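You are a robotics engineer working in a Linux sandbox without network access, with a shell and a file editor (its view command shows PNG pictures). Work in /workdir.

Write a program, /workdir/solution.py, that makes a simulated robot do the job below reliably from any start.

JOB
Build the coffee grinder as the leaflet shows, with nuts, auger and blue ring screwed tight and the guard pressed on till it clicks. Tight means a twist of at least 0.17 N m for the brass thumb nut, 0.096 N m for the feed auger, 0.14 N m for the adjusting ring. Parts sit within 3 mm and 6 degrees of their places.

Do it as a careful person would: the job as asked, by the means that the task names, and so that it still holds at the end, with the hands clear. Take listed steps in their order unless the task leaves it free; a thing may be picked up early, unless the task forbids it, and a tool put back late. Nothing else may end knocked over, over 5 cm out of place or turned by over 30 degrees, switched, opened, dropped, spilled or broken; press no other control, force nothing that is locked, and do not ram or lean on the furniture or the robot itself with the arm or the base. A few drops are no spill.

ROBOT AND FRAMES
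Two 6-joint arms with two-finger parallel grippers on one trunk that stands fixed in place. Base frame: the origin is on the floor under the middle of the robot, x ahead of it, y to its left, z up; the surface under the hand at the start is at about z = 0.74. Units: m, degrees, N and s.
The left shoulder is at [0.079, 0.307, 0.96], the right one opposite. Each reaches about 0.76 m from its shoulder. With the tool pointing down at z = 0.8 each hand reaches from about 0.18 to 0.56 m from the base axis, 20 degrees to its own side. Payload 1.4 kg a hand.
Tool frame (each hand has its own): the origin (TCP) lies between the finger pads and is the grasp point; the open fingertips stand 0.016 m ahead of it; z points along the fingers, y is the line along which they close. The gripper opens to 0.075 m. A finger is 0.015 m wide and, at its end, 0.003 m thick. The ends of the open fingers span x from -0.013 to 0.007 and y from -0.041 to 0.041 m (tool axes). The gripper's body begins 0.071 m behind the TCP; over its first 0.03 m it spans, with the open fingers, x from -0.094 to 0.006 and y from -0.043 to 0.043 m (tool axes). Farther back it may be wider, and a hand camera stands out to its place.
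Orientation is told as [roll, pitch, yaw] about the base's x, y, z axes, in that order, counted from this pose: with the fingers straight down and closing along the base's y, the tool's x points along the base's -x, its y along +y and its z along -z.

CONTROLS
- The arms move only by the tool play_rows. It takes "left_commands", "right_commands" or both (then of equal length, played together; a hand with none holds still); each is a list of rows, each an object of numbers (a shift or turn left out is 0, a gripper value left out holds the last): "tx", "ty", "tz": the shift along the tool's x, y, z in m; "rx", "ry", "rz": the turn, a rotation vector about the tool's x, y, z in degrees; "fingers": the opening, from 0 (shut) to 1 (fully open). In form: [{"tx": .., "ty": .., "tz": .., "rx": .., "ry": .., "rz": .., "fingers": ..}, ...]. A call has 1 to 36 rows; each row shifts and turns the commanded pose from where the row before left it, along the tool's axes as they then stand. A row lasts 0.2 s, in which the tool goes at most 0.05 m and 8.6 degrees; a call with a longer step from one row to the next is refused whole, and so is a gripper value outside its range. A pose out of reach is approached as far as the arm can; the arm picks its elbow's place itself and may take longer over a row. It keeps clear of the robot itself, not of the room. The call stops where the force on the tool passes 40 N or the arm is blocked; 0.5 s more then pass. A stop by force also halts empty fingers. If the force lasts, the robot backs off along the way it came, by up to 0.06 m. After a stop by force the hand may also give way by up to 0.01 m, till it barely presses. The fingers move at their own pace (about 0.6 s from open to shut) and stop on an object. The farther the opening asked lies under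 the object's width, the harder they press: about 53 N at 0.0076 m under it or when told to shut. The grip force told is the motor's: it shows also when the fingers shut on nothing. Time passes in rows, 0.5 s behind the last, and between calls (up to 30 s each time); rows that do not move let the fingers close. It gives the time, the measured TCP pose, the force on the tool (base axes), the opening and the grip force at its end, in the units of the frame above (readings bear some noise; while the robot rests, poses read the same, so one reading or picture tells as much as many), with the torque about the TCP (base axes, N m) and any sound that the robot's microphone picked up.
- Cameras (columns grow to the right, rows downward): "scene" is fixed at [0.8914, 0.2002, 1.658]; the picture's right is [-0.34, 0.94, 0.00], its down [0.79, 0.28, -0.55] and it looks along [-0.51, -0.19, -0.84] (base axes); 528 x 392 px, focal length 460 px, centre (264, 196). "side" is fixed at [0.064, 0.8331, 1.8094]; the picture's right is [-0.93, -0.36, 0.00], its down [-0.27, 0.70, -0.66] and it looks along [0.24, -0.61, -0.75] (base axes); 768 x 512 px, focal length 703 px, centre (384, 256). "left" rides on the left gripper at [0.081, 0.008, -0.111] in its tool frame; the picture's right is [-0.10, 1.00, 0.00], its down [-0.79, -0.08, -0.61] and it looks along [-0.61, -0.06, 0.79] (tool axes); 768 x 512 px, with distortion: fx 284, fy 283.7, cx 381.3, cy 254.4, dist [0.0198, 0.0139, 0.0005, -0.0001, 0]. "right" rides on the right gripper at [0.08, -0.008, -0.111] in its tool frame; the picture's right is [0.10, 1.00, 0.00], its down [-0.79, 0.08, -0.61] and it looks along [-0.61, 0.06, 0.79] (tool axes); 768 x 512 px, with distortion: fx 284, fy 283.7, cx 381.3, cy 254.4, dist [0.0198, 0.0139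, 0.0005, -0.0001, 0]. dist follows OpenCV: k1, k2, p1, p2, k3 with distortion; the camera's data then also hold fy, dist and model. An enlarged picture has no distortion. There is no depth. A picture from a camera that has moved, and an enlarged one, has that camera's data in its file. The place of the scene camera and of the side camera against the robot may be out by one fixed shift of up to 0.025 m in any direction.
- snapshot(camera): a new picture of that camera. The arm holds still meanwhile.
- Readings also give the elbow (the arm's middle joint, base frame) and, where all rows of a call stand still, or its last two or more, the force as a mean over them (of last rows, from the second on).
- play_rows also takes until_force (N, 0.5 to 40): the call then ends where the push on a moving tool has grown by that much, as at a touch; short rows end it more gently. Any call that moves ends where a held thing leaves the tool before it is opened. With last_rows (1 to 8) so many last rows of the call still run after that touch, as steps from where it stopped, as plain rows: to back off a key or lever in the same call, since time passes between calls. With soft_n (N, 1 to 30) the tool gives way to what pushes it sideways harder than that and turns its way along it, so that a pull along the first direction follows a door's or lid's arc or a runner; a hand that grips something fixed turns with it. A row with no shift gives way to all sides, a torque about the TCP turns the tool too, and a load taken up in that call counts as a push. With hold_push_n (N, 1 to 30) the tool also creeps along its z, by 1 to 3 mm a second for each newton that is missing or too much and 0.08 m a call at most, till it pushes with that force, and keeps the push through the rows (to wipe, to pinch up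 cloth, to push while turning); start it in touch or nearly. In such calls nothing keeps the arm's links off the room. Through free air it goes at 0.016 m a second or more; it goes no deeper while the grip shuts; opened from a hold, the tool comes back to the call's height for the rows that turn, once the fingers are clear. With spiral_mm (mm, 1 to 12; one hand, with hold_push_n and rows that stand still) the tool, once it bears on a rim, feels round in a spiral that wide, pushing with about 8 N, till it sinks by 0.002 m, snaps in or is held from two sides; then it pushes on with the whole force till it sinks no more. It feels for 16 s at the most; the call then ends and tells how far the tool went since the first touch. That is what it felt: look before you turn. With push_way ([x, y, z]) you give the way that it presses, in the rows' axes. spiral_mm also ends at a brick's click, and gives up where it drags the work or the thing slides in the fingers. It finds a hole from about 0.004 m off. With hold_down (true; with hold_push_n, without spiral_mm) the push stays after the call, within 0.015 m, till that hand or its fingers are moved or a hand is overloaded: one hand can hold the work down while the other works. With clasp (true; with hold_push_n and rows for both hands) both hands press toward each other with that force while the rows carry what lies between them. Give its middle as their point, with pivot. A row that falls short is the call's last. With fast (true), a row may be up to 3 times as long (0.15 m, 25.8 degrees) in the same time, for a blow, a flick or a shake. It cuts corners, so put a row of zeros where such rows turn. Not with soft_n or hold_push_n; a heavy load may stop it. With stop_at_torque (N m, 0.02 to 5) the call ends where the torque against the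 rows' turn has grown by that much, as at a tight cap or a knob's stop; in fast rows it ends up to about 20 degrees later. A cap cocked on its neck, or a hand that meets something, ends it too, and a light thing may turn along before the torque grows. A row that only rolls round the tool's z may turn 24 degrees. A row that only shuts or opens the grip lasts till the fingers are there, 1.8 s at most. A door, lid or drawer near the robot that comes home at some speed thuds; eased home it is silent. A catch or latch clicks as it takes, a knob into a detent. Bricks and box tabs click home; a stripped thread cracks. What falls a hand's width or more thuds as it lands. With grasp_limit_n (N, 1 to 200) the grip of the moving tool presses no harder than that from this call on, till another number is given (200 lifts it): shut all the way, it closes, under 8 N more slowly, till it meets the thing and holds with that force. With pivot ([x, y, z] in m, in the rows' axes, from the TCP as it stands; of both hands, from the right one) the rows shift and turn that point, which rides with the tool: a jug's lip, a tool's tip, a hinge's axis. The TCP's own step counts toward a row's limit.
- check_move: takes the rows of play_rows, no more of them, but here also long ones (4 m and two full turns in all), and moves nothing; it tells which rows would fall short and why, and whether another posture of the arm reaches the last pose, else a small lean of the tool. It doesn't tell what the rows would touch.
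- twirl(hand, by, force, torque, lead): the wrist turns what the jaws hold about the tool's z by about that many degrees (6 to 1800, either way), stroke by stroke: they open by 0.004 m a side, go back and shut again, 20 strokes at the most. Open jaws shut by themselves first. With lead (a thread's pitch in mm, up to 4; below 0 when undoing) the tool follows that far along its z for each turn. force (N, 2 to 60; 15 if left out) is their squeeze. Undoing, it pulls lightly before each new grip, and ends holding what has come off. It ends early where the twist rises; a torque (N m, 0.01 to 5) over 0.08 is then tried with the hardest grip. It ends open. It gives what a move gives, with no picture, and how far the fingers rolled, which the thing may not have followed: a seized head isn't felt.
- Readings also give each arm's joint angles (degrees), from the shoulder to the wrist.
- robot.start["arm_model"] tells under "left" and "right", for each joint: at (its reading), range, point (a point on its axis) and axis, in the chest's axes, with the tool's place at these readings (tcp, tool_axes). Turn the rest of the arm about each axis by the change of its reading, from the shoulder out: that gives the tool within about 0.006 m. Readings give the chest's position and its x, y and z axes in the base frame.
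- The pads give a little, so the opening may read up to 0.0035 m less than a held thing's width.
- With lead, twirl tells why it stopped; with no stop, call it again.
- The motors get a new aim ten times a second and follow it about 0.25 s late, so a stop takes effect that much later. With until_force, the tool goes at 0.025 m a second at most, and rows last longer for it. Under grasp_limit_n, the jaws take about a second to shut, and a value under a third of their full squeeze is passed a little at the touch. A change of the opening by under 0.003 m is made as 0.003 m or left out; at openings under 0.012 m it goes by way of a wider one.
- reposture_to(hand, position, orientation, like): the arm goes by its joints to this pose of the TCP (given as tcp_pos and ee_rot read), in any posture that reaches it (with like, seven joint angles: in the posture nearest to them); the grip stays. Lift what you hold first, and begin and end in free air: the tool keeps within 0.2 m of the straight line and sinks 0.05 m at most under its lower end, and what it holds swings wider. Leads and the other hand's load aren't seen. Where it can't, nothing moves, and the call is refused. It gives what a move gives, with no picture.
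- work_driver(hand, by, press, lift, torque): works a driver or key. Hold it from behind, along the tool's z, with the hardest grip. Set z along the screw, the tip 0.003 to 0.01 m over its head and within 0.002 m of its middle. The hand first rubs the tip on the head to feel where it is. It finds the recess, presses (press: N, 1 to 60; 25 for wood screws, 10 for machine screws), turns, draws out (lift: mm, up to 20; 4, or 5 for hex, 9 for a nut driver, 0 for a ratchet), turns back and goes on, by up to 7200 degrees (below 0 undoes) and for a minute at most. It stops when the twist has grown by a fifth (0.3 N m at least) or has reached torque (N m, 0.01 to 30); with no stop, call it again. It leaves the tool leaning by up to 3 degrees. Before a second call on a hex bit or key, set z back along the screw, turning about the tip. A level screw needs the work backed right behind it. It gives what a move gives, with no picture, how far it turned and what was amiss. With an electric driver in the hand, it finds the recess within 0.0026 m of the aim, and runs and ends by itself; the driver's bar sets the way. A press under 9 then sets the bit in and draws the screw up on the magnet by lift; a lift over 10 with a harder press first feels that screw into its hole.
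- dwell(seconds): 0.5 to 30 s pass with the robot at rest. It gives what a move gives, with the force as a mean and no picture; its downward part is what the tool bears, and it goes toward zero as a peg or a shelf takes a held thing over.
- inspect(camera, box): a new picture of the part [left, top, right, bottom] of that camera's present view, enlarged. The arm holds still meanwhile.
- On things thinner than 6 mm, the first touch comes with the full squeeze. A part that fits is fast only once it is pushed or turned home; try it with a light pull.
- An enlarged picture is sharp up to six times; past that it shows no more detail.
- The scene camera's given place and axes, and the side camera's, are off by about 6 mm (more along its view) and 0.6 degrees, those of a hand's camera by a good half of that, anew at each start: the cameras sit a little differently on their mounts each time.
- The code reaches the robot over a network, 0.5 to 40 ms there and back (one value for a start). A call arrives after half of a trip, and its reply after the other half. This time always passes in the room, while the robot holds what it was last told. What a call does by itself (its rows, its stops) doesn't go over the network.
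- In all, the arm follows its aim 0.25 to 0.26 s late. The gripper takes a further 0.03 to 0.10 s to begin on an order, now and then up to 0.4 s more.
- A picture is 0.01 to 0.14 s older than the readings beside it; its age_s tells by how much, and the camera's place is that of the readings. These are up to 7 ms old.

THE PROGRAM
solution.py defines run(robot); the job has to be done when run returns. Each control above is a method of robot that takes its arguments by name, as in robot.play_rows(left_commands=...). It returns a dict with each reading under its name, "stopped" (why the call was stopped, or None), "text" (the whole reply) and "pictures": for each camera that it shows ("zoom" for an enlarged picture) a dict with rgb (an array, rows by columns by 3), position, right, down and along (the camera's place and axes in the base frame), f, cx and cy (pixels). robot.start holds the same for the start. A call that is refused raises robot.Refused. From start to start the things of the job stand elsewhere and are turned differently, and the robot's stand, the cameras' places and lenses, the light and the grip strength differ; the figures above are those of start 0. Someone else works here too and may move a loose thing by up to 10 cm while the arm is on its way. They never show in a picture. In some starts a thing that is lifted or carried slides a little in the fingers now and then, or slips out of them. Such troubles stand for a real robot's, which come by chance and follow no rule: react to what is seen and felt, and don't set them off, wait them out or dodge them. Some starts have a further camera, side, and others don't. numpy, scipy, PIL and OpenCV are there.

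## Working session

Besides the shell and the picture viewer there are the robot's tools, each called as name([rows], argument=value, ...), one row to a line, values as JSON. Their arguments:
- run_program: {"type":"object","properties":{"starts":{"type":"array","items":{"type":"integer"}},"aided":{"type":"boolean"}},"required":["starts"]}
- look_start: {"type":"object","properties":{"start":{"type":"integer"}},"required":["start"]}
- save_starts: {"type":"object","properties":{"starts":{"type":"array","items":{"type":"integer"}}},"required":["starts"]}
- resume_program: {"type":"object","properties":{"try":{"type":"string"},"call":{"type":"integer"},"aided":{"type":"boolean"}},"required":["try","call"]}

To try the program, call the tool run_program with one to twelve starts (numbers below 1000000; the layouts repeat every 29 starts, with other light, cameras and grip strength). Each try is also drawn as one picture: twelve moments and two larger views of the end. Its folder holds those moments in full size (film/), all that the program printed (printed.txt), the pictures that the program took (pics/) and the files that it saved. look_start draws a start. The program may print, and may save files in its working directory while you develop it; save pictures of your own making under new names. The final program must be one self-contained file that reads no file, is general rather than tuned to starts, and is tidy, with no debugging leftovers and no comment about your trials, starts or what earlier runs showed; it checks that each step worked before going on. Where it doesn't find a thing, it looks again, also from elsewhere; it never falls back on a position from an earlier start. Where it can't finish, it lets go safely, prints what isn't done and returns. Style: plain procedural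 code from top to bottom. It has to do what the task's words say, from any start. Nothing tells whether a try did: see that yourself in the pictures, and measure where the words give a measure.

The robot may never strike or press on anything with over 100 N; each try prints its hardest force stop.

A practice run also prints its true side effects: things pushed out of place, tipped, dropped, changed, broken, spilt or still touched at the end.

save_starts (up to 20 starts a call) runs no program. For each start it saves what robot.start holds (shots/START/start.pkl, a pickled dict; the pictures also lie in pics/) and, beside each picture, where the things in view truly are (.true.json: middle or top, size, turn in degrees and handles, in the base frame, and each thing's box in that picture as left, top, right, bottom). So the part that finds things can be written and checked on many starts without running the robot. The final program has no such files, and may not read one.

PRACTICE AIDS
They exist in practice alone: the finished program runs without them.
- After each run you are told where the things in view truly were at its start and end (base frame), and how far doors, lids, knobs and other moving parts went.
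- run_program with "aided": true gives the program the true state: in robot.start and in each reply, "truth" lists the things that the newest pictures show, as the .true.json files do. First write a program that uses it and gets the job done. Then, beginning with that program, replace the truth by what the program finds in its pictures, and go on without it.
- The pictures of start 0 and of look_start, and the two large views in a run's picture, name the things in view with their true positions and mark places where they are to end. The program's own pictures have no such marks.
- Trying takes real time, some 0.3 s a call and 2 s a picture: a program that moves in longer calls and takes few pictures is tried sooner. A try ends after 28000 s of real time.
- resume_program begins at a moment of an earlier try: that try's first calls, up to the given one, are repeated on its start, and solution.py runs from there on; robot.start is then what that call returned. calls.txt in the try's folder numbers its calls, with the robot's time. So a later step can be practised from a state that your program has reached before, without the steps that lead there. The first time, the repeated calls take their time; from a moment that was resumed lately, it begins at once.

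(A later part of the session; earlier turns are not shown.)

```bash
cd /workdir; cat src/50_plan.py src/60_look.py
```

```text
# ---------------------------------------------------------------- getting about

def things():
    held = [arm.held for arm in job.arms]
    return [item for item in job.things if item not in held]


def other(arm):
    return job.arms[arm is job.arms[0]]


def floor_under(points):
    """The height of the tallest thing within a finger's length of each point."""
    floor = np.full(points.shape[:-1], BOARD + 20 * MM)
    for item in things():
        top = (item.kind.hull[::5] @ item.pose[2, :3]).max() + item.pose[2, 3]
        floor = np.maximum(floor, top - 2 * np.maximum(flat_length(points - centre_of(item)) - item.kind.radius - 0.03, 0))
    return floor


def hand_points(arm, pose):
    points = gripper_corners(arm.opening)
    if arm.held:
        points = np.concatenate([points, carried(arm.held.grasp, arm.held.kind.hull[::15])])
    return carried(pose, points)


def headroom(arm, pose):
    points = hand_points(arm, pose)
    return np.min(points[:, 2] - floor_under(points))


def arm_points(arm, joints):
    pose, points, _ = chain(arm, joints)
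    return np.concatenate([hand_points(arm, pose), points[3:], [(points[2] + points[3]) / 2]])


def arms_apart(arm, joints, rival_joints):
    return np.linalg.norm(arm_points(arm, joints)[:, None] - arm_points(other(arm), rival_joints), axis=-1).min()


def park(arm):
    travel(arm, tool_pose([0.25, arm.side * 0.42, 0.95], 0), polite=False, pace=2)


def travel(arm, goal, opening=None, polite=True, pace=1):
    """Goes to a pose by the joints, with the shoulder raising the hand over all that lies between."""
    start, end = true_joints(arm), nearest_joints(arm, [goal])[0]
    path = np.linspace(start, end, 9)
    for joints in path:
        for _ in range(8):
            pose, points, _ = chain(arm, joints)
            missing = 18 * MM - headroom(arm, pose)
            if missing < 2 * MM:
                break
            joints[1] -= missing / flat_length(pose[:3, 3] - points[1])
    if polite and min(arms_apart(arm, joints, true_joints(other(arm))) for joints in [*path, end]) < 0.09:
        park(other(arm))
    follow(arm, [*path, end], opening, learn=True, pace=pace)


def descend_to(arm, goal, opening=None):
    """Travels to a pose that lies among other things, the last of the way straight down."""
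    missing = 18 * MM - headroom(arm, goal)
    travel(arm, shifted(goal, UP * missing * (missing > 6 * MM)), opening, pace=2 - 0.5 * bool(arm.held))
    if missing > 6 * MM:
        follow(arm, nearest_joints(arm, [shifted(goal, UP * height) for height in np.linspace(missing, 0, 5)[1:]]), learn=True)


def viewpoint(arm, point, yaw, distance, leans=(20, 30, 10, 40, 0, 50)):
    """A pose with the fingers pointing at point, as nearly along yaw (from the arm's own bearing) as can be had."""
    for extra in (0, 0.04, 0.09):
        for share in (1, 0.7, 0.4, 0):
            for lean in leans:
                pose = tool_pose(point, bearing(arm, point) + share * yaw, lean * DEG) @ frame(None, -UP * (distance + extra))
                if postures(arm, pose)[1] > 0 and headroom(arm, pose) > 10 * MM:
                    return pose
    raise Failed("the %s hand finds no place to look from" % arm.name)


# ---------------------------------------------------------------- choosing grasps

SPINS = np.arange(0, 360, 5) * DEG
LEANS = np.arange(-180, 180, 5) * DEG
GRASP_TURNS = np.array([[tool_pose([0, 0, 0], spin, lean) for lean in LEANS] for spin in SPINS])
BITES = (7 * MM, 5 * MM, 3 * MM, 1.5 * MM)
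SPARE = 9 * MM
HOVER = 5 * MM


def grasp_table(kind):
    """Tool poses in a part's axes by grip, spin and lean; each grip's width and how little it is liked."""
    table, widths, dislike = [], [], []
    for rank, grip in enumerate(kind.grips):
        for bite in BITES:
            table.append(GRASP_TURNS.copy())
            table[-1][..., :3, 3] = grip[:3] - GRASP_TURNS[..., :3, 2] * (TIP - bite)
            widths.append(grip[3])
            dislike.append(2 * min(rank, 2) + 4 * MM / bite)
    return np.array(table), widths, np.array(dislike)


def strain(arm, poses, width, rise, margin=0.0):
    """What it costs to stand at each pose and to rise from it; infinite where that can't be done."""
    cost = np.full(poses.shape[:-2], np.inf)
    down = poses[..., 2, 2] < -0.4
    poses = poses[down]
    lowest = (poses[:, 2, :3] @ gripper_corners(width + SPARE).T + poses[:, 2, 3:]
             - np.tile([0, 0, 2, 8, 8, 8, 8, 8, 8, 8], 2) * MM).min(1)
    joints, room = postures(arm, poses)
    room = np.minimum(room, postures(arm, frame(None, UP * rise) @ poses)[1]) - margin
    lowest -= np.where(beside_boards(poses[:, :3, 3] + poses[:, :3, 2] * TIP) < -6 * MM, BOARD, TABLE)
    lean = np.arccos(np.clip(-poses[:, 2, 2], -1, 1))
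    own = (lean / (30 * DEG)) ** 2 + (lean / (12 * DEG) - 1.8).clip(0, 1.6) ** 2 + ((joints[:, 4] - np.pi / 2) / (25 * DEG)) ** 2
    own += (joints[:, 5] / (80 * DEG)) ** 2 + 1.5 * np.exp(-room.clip(0) / (8 * DEG)) + 0.8 * poses[:, 2, 0]
    cost[down] = np.where((room > 0) & (lowest > 0.5 * MM), own + np.exp(-lowest.clip(0) / (2 * MM)), np.inf)
    return cost


def cloud_near(point, skip):
    clouds = [carried(item.pose, item.kind.hull) for item in things() + job.fittings
              if item is not skip and flat_length(centre_of(item) - point) < 0.16 + item.kind.radius]
    rim = grid(point - 0.05, point + 0.05, 3 * MM, BOARD - 1 * MM).reshape(-1, 3)
    rim = rim[np.abs(beside_boards(rim) + 4 * MM) < 4 * MM]
    cloud = np.concatenate(clouds + [rim, job.clutter[flat_length(job.clutter - point) < 0.16], [UP * 9]])
    return cloud[(flat_length(cloud - point) < 0.06) | (np.arange(len(cloud)) % 3 == 0)]


def room_at(pose, opening, cloud):
    return clearance([gripper(pose, opening)], cloud).min()


def cramp(pose, width, cloud, own):
    """What the nearness of other things adds to a pick's cost."""
    room = np.inf
    for rise, spare in ((0, SPARE), (0, 2 * MM), (8 * MM, SPARE), (22 * MM, SPARE)):
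        at = shifted(pose, UP * rise)
        room = min(room, room_at(at, width + spare, own) + (1 if rise or spare == SPARE else 4) * MM)
        if room > 1.5 * MM:
            room = min(room, room_at(at, width + spare, cloud))
        if room < 1.5 * MM:
            return np.inf
    return 3 * np.exp(-(room - 1.5 * MM) / (1.5 * MM))


def stop_height(pose, width, cloud, most):
    """How far above its seat a part has to be let go for the fingers to keep clear."""
    def clear(stop):
        return all(room_at(shifted(pose, UP * (stop + rise)), width + spare, cloud) > 1 * MM
                   for rise, spare in ((0, 5 * MM), (0, 0), (6 * MM, 5 * MM), (20 * MM, 5 * MM)))

    if clear(0):
        return 0.0
    if most <= 0 or not clear(most):
        return np.inf
    low, high = 0.0, most
    while high - low > 0.7 * MM:
        low, high = (low, (low + high) / 2) if clear((low + high) / 2) else ((low + high) / 2, high)
    return high


def plan_with(arm, item, goal, entry, slants, bound):
    """The arm's best way to take a thing to goal, which it may reach turned as its folds allow, and slanted."""
    kind, folds = item.kind, item.kind.folds or len(SPINS)
    table, widths, dislike = grasp_table(kind)
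    picks, places = item.pose @ table, goal @ table
    pick = np.array([strain(arm, poses, width, 30 * MM) for poses, width in zip(picks, widths)]) + dislike[:, None, None]
    if not np.isfinite(pick).any():
        return None
    place = np.array([strain(arm, poses, width, entry + 20 * MM, 3 * DEG) for poses, width in zip(places, widths)])
    for bad_arm, bad in item.refused:
        if bad_arm is arm:
            pick += 4 * (dot(picks[..., :3, 0], bad[:3, 0]) > 0.94)
    own, around, there = carried(item.pose, kind.hull), cloud_near(centre_of(item), item), cloud_near(goal[:3, 3], item)
    picked, stops, best = set(), {}, None
    for _ in range(1500):
        best_pick, best_place = [costs.reshape(len(table), folds, -1, len(LEANS)).min(1) for costs in (pick, place)]
        total = np.array([best_pick + np.roll(best_place, -step, 2) + abs(step) for step in slants])
        which, grip, spin, lean = np.unravel_index(total.argmin(), total.shape)
        if total.min() >= bound:
            break
        period, end_lean = len(SPINS) // folds, (lean + slants[which]) % len(LEANS)
        start = grip, spin + period * pick[grip, spin::period, lean].argmin(), lean
        end = grip, spin + period * place[grip, spin::period, end_lean].argmin(), end_lean
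        before = pick[start] + place[end]
        if start not in picked:
            picked.add(start)
            pick[start] += cramp(picks[start], widths[grip], around, own)
        if end not in stops and np.isfinite(pick[start]):
            stops[end] = stop_height(places[end], widths[grip], there, entry - 3 * MM)
            place[end] += 1.2 * np.sqrt(stops[end] / (20 * MM))
        cost = total.min() + pick[start] + place[end] - before
        if cost < bound:
            bound = cost - 0.8
            best = Record(arm=arm, cost=cost, pick=picks[start], place=places[end], width=widths[grip],
                          stop=stops[end], grasp=inverse(table[start]))
    return best


def plan(item, goal, entry=0.0, slants=(0,)):
    best = None
    for arm in sorted(job.arms, key=lambda arm: span(arm, centre_of(item))):
        if max(span(arm, centre_of(item)), span(arm, goal[:3, 3])) < 0.7 + item.kind.radius / 2:
            best = plan_with(arm, item, goal, entry, slants, best.cost if best else np.inf) or best
    return best


def free_room(skip, zone=None):
    """A map of the distance to the nearest other thing, and one of the distance to a step or the edge of the work area."""
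    taken = np.zeros(job.table.shape, bool) if zone is None else zone.copy()
    for item in things() + job.fittings:
        if item is not skip:
            taken[cell_of(carried(item.pose, item.kind.hull))] = True
    beside = beside_boards(job.cells)
    even = (beside < 0) | ((beside > 4 * MM) & between_boards(job.cells) & (cv2.erode(job.table, np.ones((25, 25))) > 0))
    return [cv2.distanceTransform(np.uint8(mask), cv2.DIST_L2, 5) * 4 * MM for mask in (~taken, even)]


def cell_of(points):
    index = np.int32(np.rint((points - job.cells[0, 0])[..., :2] / (4 * MM)))
    return tuple(np.moveaxis(np.clip(index, 0, np.array(job.table.shape) - 1), -1, 0))


def free_places(item, zone=None):
    """Poses in which a part could be set down: handy for either hand or for both. One that stands on its head is laid down."""
    kind, cells = item.kind, job.cells[::2, ::2].reshape(-1, 3)
    gap, even = free_room(item, zone)
    cells = cells[(gap[cell_of(cells)] > 14 * MM) & (even[cell_of(cells)] > 10 * MM)]
    spans = [np.maximum(flat_length(cells - arm.square[0]), 0.34) for arm in job.arms]
    turns = [turn(UP * yaw * DEG) for yaw in {0: [0], 1: range(0, 360, 45), 3: (0, 40, 80)}[kind.folds]]
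    if slant(item.pose) > 130 * DEG:
        turns = [turn(UP * yaw * DEG) @ turn([0, np.pi / 2, 0]) for yaw in range(0, 360, 45)]
    poses = []
    for rotation in turns:
        hull = (kind.hull - kind.middle) @ rotation.T
        foot = hull[hull[:, 2] < hull[:, 2].min() + 0.5 * MM]
        room = gap[cell_of(cells[:, None] + hull[::len(hull) // 60 + 1])].min(1)
        fits = (room > 11 * MM) & (even[cell_of(cells[:, None] + foot[::len(foot) // 30 + 1])].min(1) > 7 * MM)
        dislike = 2.5 * np.maximum(30 * MM - room, 0) + 0.1 * flat_length(cells - centre_of(item))
        for k in {np.argmin(np.where(fits, cost + dislike, np.inf)) for cost in (*spans, np.maximum(*spans))}:
            if fits[k]:
                middle = np.array([*cells[k, :2], ground_height(cells[k]) - hull[:, 2].min()])
                poses.append(frame(rotation, middle - rotation @ kind.middle))
    return poses


def plan_staging(item, number, bound, zone=None):
    """The best way to set a part down somewhere else first, if all in all that costs less than bound."""
    kind, best, options = item.kind, None, []
    home = item.pose
    for pose in free_places(item, zone):
        item.pose = pose
        onward = plan(item, seat_of(kind, number), kind.entry) if zone is None and slant(pose) < DEG else None
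        options.append((onward.cost if onward else 20 + 10 * min(span(arm, pose[:3, 3]) for arm in job.arms), pose))
    item.pose = home
    for onward, pose in sorted(options, key=lambda option: option[0]):
        way = plan(item, pose, slants=(-2, -1, 0, 1, 2) if slant(home) > 30 * DEG else (0,)) if onward + 1.5 < bound else None
        if way and onward + 1 + 0.3 * way.cost < bound:
            bound, best = onward + 1 + 0.3 * way.cost, way
    return best


# ---------------------------------------------------------------- looking

SURVEY = [(0.32, 0.44, 0.93, 10, -5, 0), (0.45, 0.48, 0.92, 75, 10, 0), (0.47, 0.42, 0.93, -20, 15, 14),
          (0.47, 0.32, 0.93, 85, 0, -10), (0.56, 0.30, 0.92, 5, 28, -10), (0.52, 0.13, 0.92, 25, 25, 5),
          (0.45, 0.20, 0.93, -90, 0, 0), (0.42, 0.04, 0.92, -45, 10, 15), (0.38, 0.08, 0.93, 50, 0, 0),
          (0.29, 0.18, 0.91, 15, -18, -10)]


def tour(arm, stray=0.0):
    """Pictures of the arm's half of the table from many sides; stray varies the viewpoints."""
    views = []
    for x, y, z, yaw, lean, roll in SURVEY:
        pose = tool_pose([x, arm.side * y, z], arm.side * yaw * DEG, lean * DEG, arm.side * roll * DEG)
        varied = turned(shifted(pose, job.random.uniform(-stray, stray, 3) * [1, 1, 0]),
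                        UP * job.random.uniform(-stray, stray) * 10, pose[:3, 3])
        travel(arm, varied if postures(arm, varied)[1] > 0 else pose, OPEN, pace=2)
        views.append(look(arm))
    park(arm)
    return views


def survey():
    """Finds the arms' true geometry, the boards, the base and the parts."""
    views = [arm.lens for arm in job.arms]
    for arm in job.arms:
        park(arm)
    for arm in job.arms:
        views += tour(arm)
        seat_camera(arm, [view for view in views if view.arm is arm])
    pairs = matched_rays(views)
    calibrate(views, pairs)
    map_ground(views)
    job.things = [job.base]
    middle = np.mean([board.pose[:3, 3] for board in job.boards], 0)
    find_base(views, [middle + [ahead, 0, 0] for ahead in (-0.03, 0.05, 0.13)], 0.045)
    find_parts(views, LARGE)
    recalibrate(views, pairs)
    find_parts(views, SMALL)
    job.fittings = [thing(kind, board.pose @ frame(None, np.array([x, y, 8]) * MM))
                    for board, fittings in zip(job.boards, BOARD_FITTINGS) for kind, x, y in fittings]


def search(kind):
    """Looks over the table again, from other viewpoints, and finds the base and all loose parts afresh."""
    job.searches += 1
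    views = [view for arm in job.arms for view in tour(arm, 0.04)]
    job.things = built()
    find_base(views, [job.base.pose[:3, 3] + [x, y, 0] for x, y in ((0, 0), (-0.06, -0.06), (-0.06, 0.06), (0.06, -0.06), (0.06, 0.06))], 0.05)
    kinds = LARGE + SMALL
    find_parts(views, sorted(kinds, key=lambda other: other is not kind) if job.searches % 2 == 0 else kinds)


def ball(centre, radius):
    return centre + unit(np.random.default_rng(0).normal(size=(60, 3))) * radius


def solids_of(items):
    return [solid for item in items for solid in placed(item.kind.solids, item.pose)]


def fine_grains(kind):
    return (2, 1.2, 0.7, 0.45) if kind.radius > 35 * MM else (1.2, 0.7, 0.4, 0.25)


def views_round(point, radius, distance):
    """Enlarged pictures of a place from two sides."""
    arm, views = min(job.arms, key=lambda arm: span(arm, point)), []
    yaws = (np.array([-40, 40]) + job.random.uniform(-12, 12)) * DEG
    for yaw in yaws[::-1] if arm.side * arm.joints[5] < 0 else yaws:
        travel(arm, viewpoint(arm, point, yaw, distance), OPEN, pace=2)
        views.append(look_at(arm, ball(point, radius)))
    return views


def study(item):
    """Looks at a loose part closely. Tells how well the pictures bear it out."""
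    return recognise(item, views_round(centre_of(item), extent(item.kind) + 16 * MM, 0.06 + 0.8 * item.kind.radius))


def study_base():
    centre = job.base.pose[:3, 3].copy()
    views = views_round(centre + UP * 30 * MM, 0.13, 0.16)
    find_base(views, [centre], 0.015)
    move_base(fit(BASE.solids, job.base.pose, views, 0.16, (1.2, 0.8), LYING_FLAT, slack=0.7 * MM).pose)


def rest_height(kind, pose):
    """How far a part's lowest point lies over the ground, or over its pegs."""
    points = carried(pose, kind.hull)
    height = np.min(points[:, 2] - ground_height(points))
    return height - 7 * MM * (kind in (WASHER, PADDLE, CONE) and height > 3.5 * MM)


def righted(kind, pose):
    """The nearest pose in which a part stands or lies on flat ground."""
    pose = turned(pose, -unit(cross(UP, pose[:3, 2])) * wrap(slant(pose), np.pi / 2), carried(pose, kind.middle))
    return shifted(pose, -UP * rest_height(kind, pose))


def recognise(item, views):
    """Finds from close pictures where a loose part is and how it lies."""
    kind, centre, grains = item.kind, centre_of(item), fine_grains(item.kind)
    scans = scan(kind, edge_patches(views, centre, extent(kind) + 10 * MM, grains[1] * MM), centre, 8 * MM)
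    poses = [item.pose]
    for tilt in (0, *kind.tilts):
        poses += [pose for _, pose in scans if abs(slant(pose) - tilt * DEG) < DEG][:2 if tilt else 1]
    best = best_fit(kind, poses, views, grains, LYING_ANYHOW, slack=0.7 * MM)
    if kind in (NUT, AUGER):
        flipped = best.pose @ turned(np.eye(4), [np.pi, 0, 0], kind.middle)
        best = best_fit(kind, [best.pose, flipped], views, grains, LYING_ANYHOW, slack=0.7 * MM)
    flat = best_fit(kind, [righted(kind, best.pose)], views, grains, RESTING, slack=0.7 * MM)
    on_edge = abs(beside_boards(carried(best.pose, kind.middle))) < kind.radius + 2 * MM
    if flat.score > best.score * (0.93 if on_edge else 0.75):
        best = flat
    item.pose, item.score = best.pose, best.score
    return rating(kind, best, views)


def fit_assembly(view, point, cover):
    """Where a picture shows the base with what is built on it."""
    solids = [solid for item in built() for solid in placed(item.kind.solids, item.seat)]
    start = frame(turn(UP * heading(job.base.pose[:, 0])), [*job.base.pose[:2, 3], TABLE])
    spread = (4 * MM, 4 * MM, 1 * MM, 0.3 * DEG, 0.3 * DEG, 2 * DEG)
    start = slid(solids, start, view, point, 0.12, 14 * MM, cover)
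    sight = point - view.pose[:3, 3]
    start = shifted(start, sight * (TABLE - start[2, 3]) / sight[2] * (sight[2] < -0.6 * norm(sight)))
    return fit(solids, start, [view], 0.16, (1.2, 0.6), spread, cover, slack=0.01 * MM)


def watch(arm, point):
    """Lets the other hand look on from its own side."""
    watcher = other(arm)
    for distance in (0.27, 0.33, 0.4):
        pose = viewpoint(watcher, point, -watcher.side * 25 * DEG, distance, (45, 35, 55, 25))
        if arms_apart(watcher, joint_path(watcher, [pose])[0], true_joints(arm)) > 0.1:
            break
    if angle_between(hand_pose(watcher)[:3, 2], point - hand_pose(watcher)[:3, 3]) > 14 * DEG or watcher.opening < 0.07:
        travel(watcher, pose, OPEN, polite=False, pace=2)


def two_views(arm, point, radius):
    """Pictures of the work by both hands, made to agree on the assembly. Tells also what covers the work in them."""
    hand = hand_pose(arm)
    cover = [gripper(hand, arm.opening)] + (placed(arm.held.kind.solids, hand @ arm.held.grasp) if arm.held else [])
    views = [look_at(eye, ball(point, radius)) for eye in (arm, other(arm))]
    for view in views:
        found = fit_assembly(view, point, cover)
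        view.score = found.score
        if view.arm is arm:
            if found.score < 0.25:
                job.base_lost = True
                raise Failed("the base isn't where it was")
            move_base(found.pose)
        else:
            change = job.base.pose @ inverse(found.pose)
            view.pose, view.hand = change @ view.pose, change @ view.hand
    return views


def sight_held(arm):
    """Finds how a part that hangs over its seat sits in the fingers, and where the seat is."""
    item, kind = arm.held, arm.held.kind
    views = two_views(arm, carried(hand_pose(arm) @ item.grasp, -UP * 12 * MM), max(kind.radius + 10 * MM, 45 * MM))
    to_tool = inverse(views[0].hand)
    local = [altered(view, pose=to_tool @ view.pose, hand=to_tool @ view.hand) for view in views]
    cover = [gripper(np.eye(4), arm.opening)] + placed(solids_of(built()), to_tool)
    spread = (2.5 * MM, 0.6 * MM, 2.5 * MM, 2 * DEG, 6 * DEG, 3 * DEG)
    sight = unit((carried(item.grasp, kind.middle) - arm.mount[:3, 3]) * [1, 0, 1])
    found = [fit(kind.solids, shifted(item.grasp, shift * MM), local, extent(kind) + kind.height / 2, fine_grains(kind), spread,
                 cover, 0.15 * MM) for shift in (0 * sight, 5 * sight, -5 * sight, 4 * UP)]
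    best = max(found, key=lambda guess: (guess.score - 0.2) * guess.count ** 0.3 * (1.2 if guess is found[0] else 1))
    item.grasp = best.pose
    return best.score


def sight_seated(arm, item, seat, expected, highest):
    """Finds how far over its seat a part stands on its pin, and how clearly the pictures show it there."""
    kind = item.kind
    spin = heading((inverse(seat) @ item.pose)[:, 0]) * bool(kind.folds)
    place, item.seat = inverse(job.base.pose) @ seat @ frame(turn(UP * spin)), None
    views = two_views(arm, seat[:3, 3] + kind.middle, max(kind.radius + 10 * MM, 45 * MM))
    cover = [gripper(hand_pose(arm), arm.opening)] + solids_of(built())
    spread, found = (0.25 * MM, 0.25 * MM, 1.5 * MM, 1.5 * DEG, 1.5 * DEG, 2 * DEG), []
    for heights in ([expected], np.arange(0, max(highest, 0) + 2.4 * MM, 2.5 * MM)):
        poses = [shifted(job.base.pose @ place, UP * height) for height in heights]
        found.append(best_fit(kind, poses, views, fine_grains(kind)[1:], spread, cover, 0.15 * MM))
    best = found[int(found[1].score > found[0].score + 0.06)]
    item.pose, item.seat = best.pose, inverse(job.base.pose) @ best.pose
    return item.seat[2, 3] - place[2, 3], best.score
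```

```bash
cd /workdir; cat src/70_work.py src/80_job.py
```

```text
# ---------------------------------------------------------------- handling parts

def seat_of(kind, number):
    """Where a part belongs, going by the part that it rests on."""
    host = {SPRING: CHAMBER, CARRIER: CHAMBER, BURR: CARRIER, RING: CARRIER, GASKET: RING, GUARD: RING}.get(kind)
    if host is None:
        return job.base.pose @ kind.seats[number]
    under = parts_of(host)[0].seat
    under = frame(turn(UP * heading(under[:, 0])), under[:3, 3])
    return job.base.pose @ under @ inverse(host.seats[0]) @ kind.seats[number]


def take(item, way):
    arm, kind, grasp = way.arm, item.kind, way.grasp
    anchor(arm)
    descend_to(arm, shifted(way.pick, UP * 25 * MM), way.width + SPARE)
    view, radius = look_at(arm, ball(centre_of(item), extent(kind) + 16 * MM)), extent(kind) + kind.height / 2
    spread = (2.5 * MM, 2.5 * MM, 0.8 * MM, 1 * DEG, 1 * DEG, 2 * DEG)
    starts = item.pose, slid(kind.solids, item.pose, view, centre_of(item), extent(kind), 7 * MM)
    found = max((fit(kind.solids, pose, [view], radius, fine_grains(kind), spread, slack=0.05 * MM) for pose in starts),
                key=lambda guess: guess.score)
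    if found.score < 0.45 * item.score:
        raise Failed("the %s isn't under the hand" % kind.name)
    item.pose = found.pose
    pick = item.pose @ inverse(grasp)
    glide(arm, shifted(pick, UP * 12 * MM), learn=True)
    settle(arm, shifted(pick, UP * 12 * MM), UP * TIP, tolerance(1.5, 4, 2.5, 3), 3)
    glide(arm, pick)
    settle(arm, pick, UP * TIP, tolerance(2, 1.3, 3, 3), 3)
    item.refused.append((arm, way.pick))
    set_fingers(arm, (way.width - 8 * MM) * (kind is GASKET), kind.squeeze)
    if abs(arm.opening - way.width + 1 * MM) > 3.5 * MM and kind is not GASKET:
        raise Failed("the fingers missed the %s" % kind.name)
    item.grasp, item.home = inverse(hand_pose(arm)) @ item.pose, item.pose
    item.grasp[1, 3] = grasp[1, 3]
    arm.held, arm.width, arm.grip_width = item, way.width, arm.opening
    if kind is not BASE:
        rise(arm)


def rise(arm, pace=1):
    """Lifts the hand straight up; if it is over what is built, then clear of that."""
    pose = hand_pose(arm)
    top = max(carried(item.pose, item.kind.hull)[:, 2].max() for item in built())
    needed = (top + 8 * MM - hand_points(arm, pose)[:, 2].min()) * (flat_length(pose[:3, 3] - job.base.pose[:3, 3]) < 0.09)
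    follow(arm, nearest_joints(arm, [shifted(pose, UP * height) for height in np.linspace(0, max(needed, 28 * MM), 5)[1:]]), pace=pace)


def set_down(arm, pose):
    """Sets the held part on the ground."""
    item = arm.held
    goal = pose @ inverse(item.grasp)
    descend_to(arm, shifted(goal, UP * 22 * MM))
    glide(arm, shifted(goal, UP * 5 * MM), learn=True)
    glide(arm, shifted(goal, -UP * 2 * MM))
    settle(arm, shifted(goal, -UP * 1 * MM), item.grasp[:3, 3], tolerance(20, 2, 4, 20), 2)
    let_go(arm)
    item.pose = righted(item.kind, item.pose)
    withdraw(arm)


def lined_up(arm, seat):
    """The tool's pose that puts the held part on seat with the least turn."""
    item = arm.held
    spin = heading((inverse(seat) @ hand_pose(arm) @ item.grasp)[:, 0])
    if item.kind.folds:
        spin -= wrap(spin, 2 * np.pi / item.kind.folds)
    return seat @ frame(turn(UP * spin)) @ inverse(item.grasp)


def height_over(arm, seat):
    return (hand_pose(arm) @ arm.held.grasp)[2, 3] - seat[2, 3]


def shoulder_sink(arm, point):
    """How a point of the tool moves for each radian that the shoulder alone lets it down."""
    pose, points, axes = chain(arm, true_joints(arm))
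    return cross(axes[1], carried(pose, point) - points[1])


def sink(arm, point, depth):
    """Lets the hand down, or up, by the shoulder alone, as far as it goes without force."""
    end = carried(hand_pose(arm), point)[2] - depth
    for more in np.array([0, 1.5, 3]) * MM * np.sign(depth):
        left = carried(hand_pose(arm), point)[2] - end
        if left * np.sign(depth) < 2.5 * MM or (more > 0 and arm.force[2] > 4):
            return
        follow(arm, [true_joints(arm) + np.eye(6)[1] * (left + more) / -shoulder_sink(arm, point)[2]])


def aim_over(arm, seat):
    """Sets the part where the shoulder alone will lower it onto its pin."""
    kind, foot = arm.held.kind, arm.held.grasp[:3, 3]
    slope = shoulder_sink(arm, foot)
    slope /= -slope[2]
    shear = np.eye(6)
    shear[:2, 2] = slope[:2]
    goal = shifted(lined_up(arm, seat), UP * (kind.entry - 1 * MM) - slope * (HOVER + 1 * MM))
    spin = np.clip(0.6 * MM / kind.radius / DEG, 0, 3) if kind.folds else 20
    if norm((goal - hand_pose(arm))[:3, 3]) > 7 * MM:
        glide(arm, goal, learn=True)
    return settle(arm, goal, foot, tolerance(0.7, 3, 2.5 if kind.radius > 20 * MM else 4, spin) @ shear, 8)


def on_pin(arm):
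    """Whether something holds the part back as the wrist sways it to all sides."""
    foot, aim = arm.held.grasp[:3, 3], arm.aim.copy()
    start, ways = carried(hand_pose(arm), foot), []
    for angle in np.array([0, 120, 240]) * DEG:
        sway = np.array([0, 0, 0, np.cos(angle), np.sin(angle), 0]) * 2.3 * DEG
        send(arm, [aim + sway / 2, aim + sway])
        ways.append(flat_length(carried(hand_pose(arm), foot) - start))
    send(arm, [aim])
    return max(ways) < 4.5 * MM


def has_entered(arm, number):
    """Whether the held part, let down, is on its pin or in its bore. Where something stopped it, the pictures tell."""
    kind = arm.held.kind
    if height_over(arm, seat_of(kind, number)) < max(kind.entry - 4.5 * MM, 1.5 * MM) and arm.force[2] < 2.5 and not kind.tight:
        return kind is not SPRING or on_pin(arm)
    follow(arm, [true_joints(arm)])
    sight_held(arm)
    offset = (hand_pose(arm) @ arm.held.grasp - seat_of(kind, number))[:3, 3]
    return offset[2] < kind.entry - 2 * MM and flat_length(offset) < 2 * MM


def enter(arm, number):
    """Gets the held part onto its pin or into its bore."""
    item, kind = arm.held, arm.held.kind
    for aside in (0, 0, 1, 1j, -1, -1j):
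        if sight_held(arm) < 0.12:
            raise Failed("the %s isn't seen in the fingers" % kind.name)
        seat = seat_of(kind, number)
        aim_over(arm, shifted(seat, np.array([aside.real, aside.imag, 0]) * 1.3 * MM))
        sink(arm, item.grasp[:3, 3], height_over(arm, seat) - max(kind.entry - 7 * MM, -1 * MM))
        if has_entered(arm, number):
            return seat_of(kind, number)
        glide(arm, shifted(hand_pose(arm), UP * (kind.entry + HOVER + 3 * MM - height_over(arm, seat))))
    raise Failed("the %s doesn't go onto its place" % kind.name)


def let_go(arm):
    item = arm.held
    item.pose, arm.held = hand_pose(arm) @ item.grasp, None
    follow(arm, [true_joints(arm)])
    set_fingers(arm, arm.width + 5 * MM)
    return item


def withdraw(arm):
    rise(arm, 1.5)
    set_fingers(arm, OPEN)


def confirm(arm, item, number, highest):
    """Looks, if need be from other sides too, whether a part is on its pin. Tells how far it stands over its seat."""
    for yaw in (None, -50, 50):
        seat = seat_of(item.kind, number)
        if yaw:
            travel(arm, viewpoint(arm, seat[:3, 3] + item.kind.middle, yaw * DEG, 0.07), OPEN)
        height, score = sight_seated(arm, item, seat, 0, highest)
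        if score > (0.2 if yaw else 0.24):
            return height
    item.seat = None
    raise Failed("the %s isn't on its place" % item.kind.name)


def put_on(way, number):
    """Brings the held part to its place and lets it slide down there."""
    arm = way.arm
    item, kind = arm.held, arm.held.kind
    descend_to(arm, shifted(way.place @ way.grasp @ inverse(item.grasp), UP * (kind.entry + 12 * MM)))
    watch(arm, way.place[:3, 3] + UP * kind.entry / 2)
    seat = enter(arm, number)
    depth = max(way.stop, kind.entry - 7 * MM) if kind.tight else way.stop or -1 * MM
    glide(arm, shifted(lined_up(arm, seat), UP * depth))
    let_go(arm)
    drop = item.pose[2, 3] - seat[2, 3]
    item.pose = shifted(item.pose, -UP * drop)
    withdraw(arm)
    return confirm(arm, item, number, max(drop, 0) + 3 * MM)


def press_plan(item, top, avoid):
    """The handiest arm and pose that set both fingertips on a part's crown, turned away from the poses to avoid."""
    opening, poses = 2 * item.kind.crown - 2 * MM, GRASP_TURNS.copy()
    corner = poses[..., :3, 2] * TIP - poses[..., :3, 0] * np.clip(poses[..., 2:3, 0] * 0.1, -5 * MM, 5 * MM)
    poses[..., :3, 3] = top - corner
    costs = np.array([strain(arm, poses, opening, 30 * MM, 2 * DEG) for arm in job.arms])
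    costs += ((LEANS - 11 * DEG) / (15 * DEG)) ** 2 + sum(3 * (poses[..., :3, 1] @ bad[:3, 1]) ** 2 for bad in avoid)
    cloud = cloud_near(top, item)
    for k in np.argsort(costs.ravel())[:400]:
        index = np.unravel_index(k, costs.shape)
        if np.isfinite(costs[index]) and room_at(poses[index[1:]], opening, cloud) > 1.5 * MM:
            return job.arms[index[0]], poses[index[1:]], opening
    raise Failed("no hand can press on the %s" % item.kind.name)


def press(item, number, height, avoid):
    """Presses a part down with the fingertips, harder and harder, until it clicks or the force is spent."""
    kind, seat = item.kind, seat_of(item.kind, number)
    arm, pose, opening = press_plan(item, seat[:3, 3] + UP * (height + kind.crown_height), avoid)
    avoid.append(pose)
    descend_to(arm, shifted(pose, UP * 20 * MM), OPEN)
    watch(arm, seat[:3, 3])
    pose = shifted(pose, -UP * height)
    height = confirm(arm, item, number, kind.entry)
    pose = shifted(pose, (seat_of(kind, number) - seat)[:3, 3] + UP * height)
    set_fingers(arm, opening)
    glide(arm, shifted(pose, UP * 4 * MM), learn=True)
    settle(arm, shifted(pose, UP * 4 * MM), UP * TIP, tolerance(1.3, 2.5, 3, 8), 4)
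    glide(arm, shifted(pose, -UP * 1 * MM))
    job.clicked = False
    for force in np.arange(5, 2 * kind.push, 5.5):
        low = (hand_pose(arm) - pose)[2, 3]
        glide(arm, shifted(pose, UP * (low - 1 * MM)), push=-UP * force)
        if job.clicked or arm.force[2] > kind.push:
            item.pressed = True
            break
    follow(arm, [true_joints(arm)])
    withdraw(arm)
    return confirm(arm, item, number, max(height, 0) + 2 * MM)


def stroke_plan(item, low):
    """The longest run of tool poses, clockwise round a seated part, along which the fingers can hold it."""
    table, widths, dislike = grasp_table(item.kind)
    cloud, best = cloud_near(low, item), None
    for arm in sorted(job.arms, key=lambda arm: span(arm, low)):
        for poses, width, extra in zip(frame(None, low) @ table[:3], widths, dislike):
            cost = strain(arm, poses, width, item.kind.entry + 10 * MM)
            for lean in np.flatnonzero((LEANS > -1 * DEG) & (LEANS < 51 * DEG)):
                run = []
                for spin in range(2 * len(SPINS), 0, -1):
                    pose = poses[spin % len(SPINS), lean]
                    fits = np.isfinite(cost[spin % len(SPINS), lean]) and room_at(pose, width + 7 * MM, cloud) > 2 * MM
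                    run = run + [pose] if fits else []
                    merit = min(len(run), 42) - 4 * extra - LEANS[lean] / (5 * DEG) - 20 * span(arm, low)
                    if len(run) > 3 and (best is None or merit > best.merit):
                        best = Record(arm=arm, merit=merit, poses=run, width=width, low=low)
    if best is None:
        raise Failed("no hand can turn the %s" % item.kind.name)
    return best


def tighten(arm, item, axis, wide):
    """With a firm grip, turns on in small steps until the wrist bears well over the twist that is asked for."""
    set_fingers(arm, 0, 40)
    start, joints, aim = hand_pose(arm), true_joints(arm), arm.aim.copy()
    wanted, angle, twist = 1.5 * item.kind.tight + 0.08, 0.0, -0.1
    while twist < wanted and angle < 50 * DEG:
        angle += max((wanted + 0.06 - twist) / STIFFNESS[5], 1.2 * DEG)
        send(arm, [aim + joint_path(arm, [turned(start, -UP * angle, axis)])[0] - joints])
        twist = (arm.torque[2] + (abs(arm.aim[5] - arm.joints[5]) - arm.lag[:, 5].mean()) * STIFFNESS[5]) / 2
    follow(arm, [true_joints(arm)])
    set_fingers(arm, wide)
    if twist < wanted:
        glide(arm, start)
    return twist >= wanted


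def rewind(arm, path):
    follow(arm, path[:np.argmin(np.abs(path[:, 5] - true_joints(arm)[5])) + 1][::-1], learn=True, pace=2.9)


def screw(item, number):
    """Screws a part down by light strokes, whose slip spares the thread, and then tightens it."""
    kind, seat = item.kind, seat_of(item.kind, number)
    run = stroke_plan(item, seat[:3, 3])
    arm, wide, height = run.arm, run.width + 10 * MM, item.pose[2, 3] - seat[2, 3]
    descend_to(arm, shifted(run.poses[0], UP * (height + 25 * MM)), wide)
    watch(arm, seat[:3, 3])
    height, _ = sight_seated(arm, item, seat, height, kind.entry)
    met, binds = False, 0
    for stroke in range(1, 36):
        seat = seat_of(kind, number)
        poses = [shifted(pose, seat[:3, 3] - run.low + UP * max(height, 0)) for pose in run.poses]
        path = joint_path(arm, poses)
        if stroke == 1:
            glide(arm, poses[0], learn=True)
        settle(arm, poses[0], UP * TIP, tolerance(2.2 - 0.7 * met, 1.6, 5, 10), 2)
        if met and height < 2.2 * MM + binds * 0.3 * MM and tighten(arm, item, seat[:3, 3], wide):
            withdraw(arm)
            return confirm(arm, item, number, 3 * MM)
        binds += met
        set_fingers(arm, 0, kind.stroke_grip)
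        met = follow(arm, path, push=-UP * 2, pace=2, stop_at_torque=0.07)
        set_fingers(arm, wide)
        rewind(arm, path)
        height -= kind.pitch * len(poses) / len(SPINS)
        if met or stroke % 4 == 0:
            height, _ = sight_seated(arm, item, seat, max(height, 0), max(height, 0) + 3 * MM)
        if binds > 4:
            break
    raise Failed("the %s doesn't screw down" % kind.name)


# ---------------------------------------------------------------- the job

def locate(kind, number):
    """The handiest loose part of a kind, freshly looked at."""
    for attempt in range(6):
        items = [item for item in loose() if item.kind is kind]
        if items:
            item = min(items, key=lambda item: slant(item.pose) + norm((item.pose - seat_of(kind, number))[:3, 3]))
            before = thing(kind, item.pose)
            if study(item) > 0.27 - 0.02 * attempt:
                return item
            job.lost.append(before)
        search(kind)
    raise Failed("the %s isn't found" % kind.name)


def stage(item, way):
    take(item, way)
    set_down(way.arm, way.place @ way.grasp)
    item.refused = []


def fetch(kind, number):
    """Takes a part in a grasp that suits its place, setting it down on the way where that helps."""
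    for stagings in range(5):
        item = locate(kind, number)
        way = plan(item, seat_of(kind, number), kind.entry)
        cost = way.cost - 2 * stagings if way else np.inf
        detour = plan_staging(item, number, cost) if cost > 3.5 else None
        if detour:
            stage(item, detour)
        elif way:
            take(item, way)
            return way
        else:
            break
    raise Failed("no hand can bring the %s to its place" % kind.name)


def recover():
    """Puts back what a hand still holds and gets the hands clear of the work."""
    for arm in job.arms:
        item = arm.held
        if item and item is not job.base and arm.opening > arm.grip_width - 3 * MM:
            rise(arm)
            set_down(arm, item.home)
        elif item or headroom(arm, hand_pose(arm)) < 8 * MM:
            arm.width = max(arm.width * bool(item), arm.opening)
            if item:
                let_go(arm)
                item.pose = righted(item.kind, item.pose)
            set_fingers(arm, arm.width + 5 * MM)
            withdraw(arm)


def persist(step, *arguments):
    """Tries a step again and again, clearing up after each mishap."""
    for _ in range(7):
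        try:
            recover()
            if job.base_lost:
                search(BASE)
            return step(*arguments)
        except (Failed, job.robot.Refused, ValueError, IndexError, cv2.error) as mishap:
            print("Trying again:", mishap)
    raise Failed("the tries are used up")


def base_goal():
    """The spot in the lane between the boards where both arms can work on the base, and the ground it sweeps on the way."""
    start, beside = job.base.pose[:3, 3], beside_boards(job.cells)
    inland = cv2.distanceTransform(job.table, cv2.DIST_L2, 5) * 4 * MM
    lane = (inland > 0.105) & between_boards(job.cells) & (beside < 0.2) & (job.cells[..., 0] < start[0])
    cost = sum(np.maximum(flat_length(job.cells - arm.square[0]), 0.43) for arm in job.arms) / 2
    cost += 3 * np.maximum(BASE.radius + 20 * MM - beside, 0) + 0.15 * flat_length(job.cells - start)
    best = np.unravel_index(np.where(lane, cost, np.inf).argmin(), cost.shape)
    goal = np.array([*job.cells[best][:2], TABLE])
    if not lane[best] or np.mean([max(span(arm, start), 0.45) for arm in job.arms]) < cost[best] + 0.02:
        return None, None
    along = np.clip(dot((job.cells - start)[..., :2], (goal - start)[:2]) / flat_length(goal - start) ** 2, 0, 1)
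    return goal, flat_length(job.cells - start - along[..., None] * (goal - start)) < BASE.radius + 6 * MM


def drag(goal):
    """Draws the base over the table by its shaft."""
    way = plan(job.base, shifted(job.base.pose, (goal - job.base.pose[:3, 3]) * [1, 1, 0]))
    if way is None:
        return
    take(job.base, way)
    job.base_lost = True
    arm, shaft = way.arm, carried(job.base.grasp, BASE.grips[0, :3])
    start = hand_pose(arm)
    whole = (goal - carried(start, shaft)) * [1, 1, 0]
    for _ in range(12):
        done = dot(carried(hand_pose(arm), shaft) - carried(start, shaft), unit(whole))
        if done > norm(whole) - 12 * MM:
            break
        glide(arm, shifted(start, unit(whole) * min(done + 35 * MM, norm(whole))), push=unit(whole) * 11)
    let_go(arm)
    withdraw(arm)
    job.base.pose = frame(None, [*carried(job.base.pose, BASE.grips[0, :3])[:2], TABLE])
    study_base()


def bring_base():
    """Draws the base into good reach of both arms, after clearing its way."""
    goal, zone = base_goal()
    if goal is None:
        return
    for item in sorted(loose(), key=lambda item: -item.kind.radius):
        if zone[cell_of(carried(item.pose, item.kind.hull))].any():
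            if study(item) < 0.25:
                job.lost.append(thing(item.kind, item.pose))
                search(item.kind)
                raise Failed("the %s isn't where it was" % item.kind.name)
            way = plan_staging(item, 0, np.inf, zone)
            if way:
                stage(item, way)
    study_base()
    drag(goal)


def fit_part(kind, number):
    """Puts one part on, unless it is on already, and screws or presses it home."""
    seat = seat_of(kind, number)
    on = [item for item in built() if item.kind is kind and flat_length((item.pose - seat)[:3, 3]) < 10 * MM]
    if on:
        item, height = on[0], (on[0].pose - seat)[2, 3]
    else:
        way = fetch(kind, number)
        item = way.arm.held
        height = put_on(way, number)
    tried = []
    if kind.tight:
        height = screw(item, number)
    while kind.push and len(tried) < 2 and (height > 2 * MM or kind is GUARD and not item.pressed):
        height = press(item, number, height, tried)
    if height > 3.5 * MM and kind is not SPRING or kind is GUARD and not item.pressed:
        raise Failed("the %s isn't home" % kind.name)


def start_up(robot):
    job.robot, job.random = robot, np.random.default_rng(1)
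    job.arms = [make_arm(name, robot.start) for name in ("right", "left")]
    job.base = thing(BASE, np.eye(4))
    job.base.seat = np.eye(4)
    job.things, job.fittings, job.lost, job.searches = [], [], [], 0
    job.clicked, job.base_lost = False, False
    take_readings(robot.start)
    for arm in job.arms:
        arm.lens = make_view(arm, robot.start["pictures"][arm.name])
    for arm in job.arms:
        anchor(arm)


def run(robot):
    start_up(robot)
    steps = [(kind, number) for kind in LEAFLET for number in range(len(kind.seats))]
    try:
        persist(survey)
        persist(bring_base)
        while steps:
            persist(fit_part, *steps[0])
            steps.pop(0)
    except Failed:
        print("Not done:", ", ".join(kind.name for kind, _ in steps))
    try:
        persist(lambda: [park(arm) for arm in job.arms])
    except Failed:
        print("The hands could not be parked.")
    if not steps:
        print("The grinder is built.")
```

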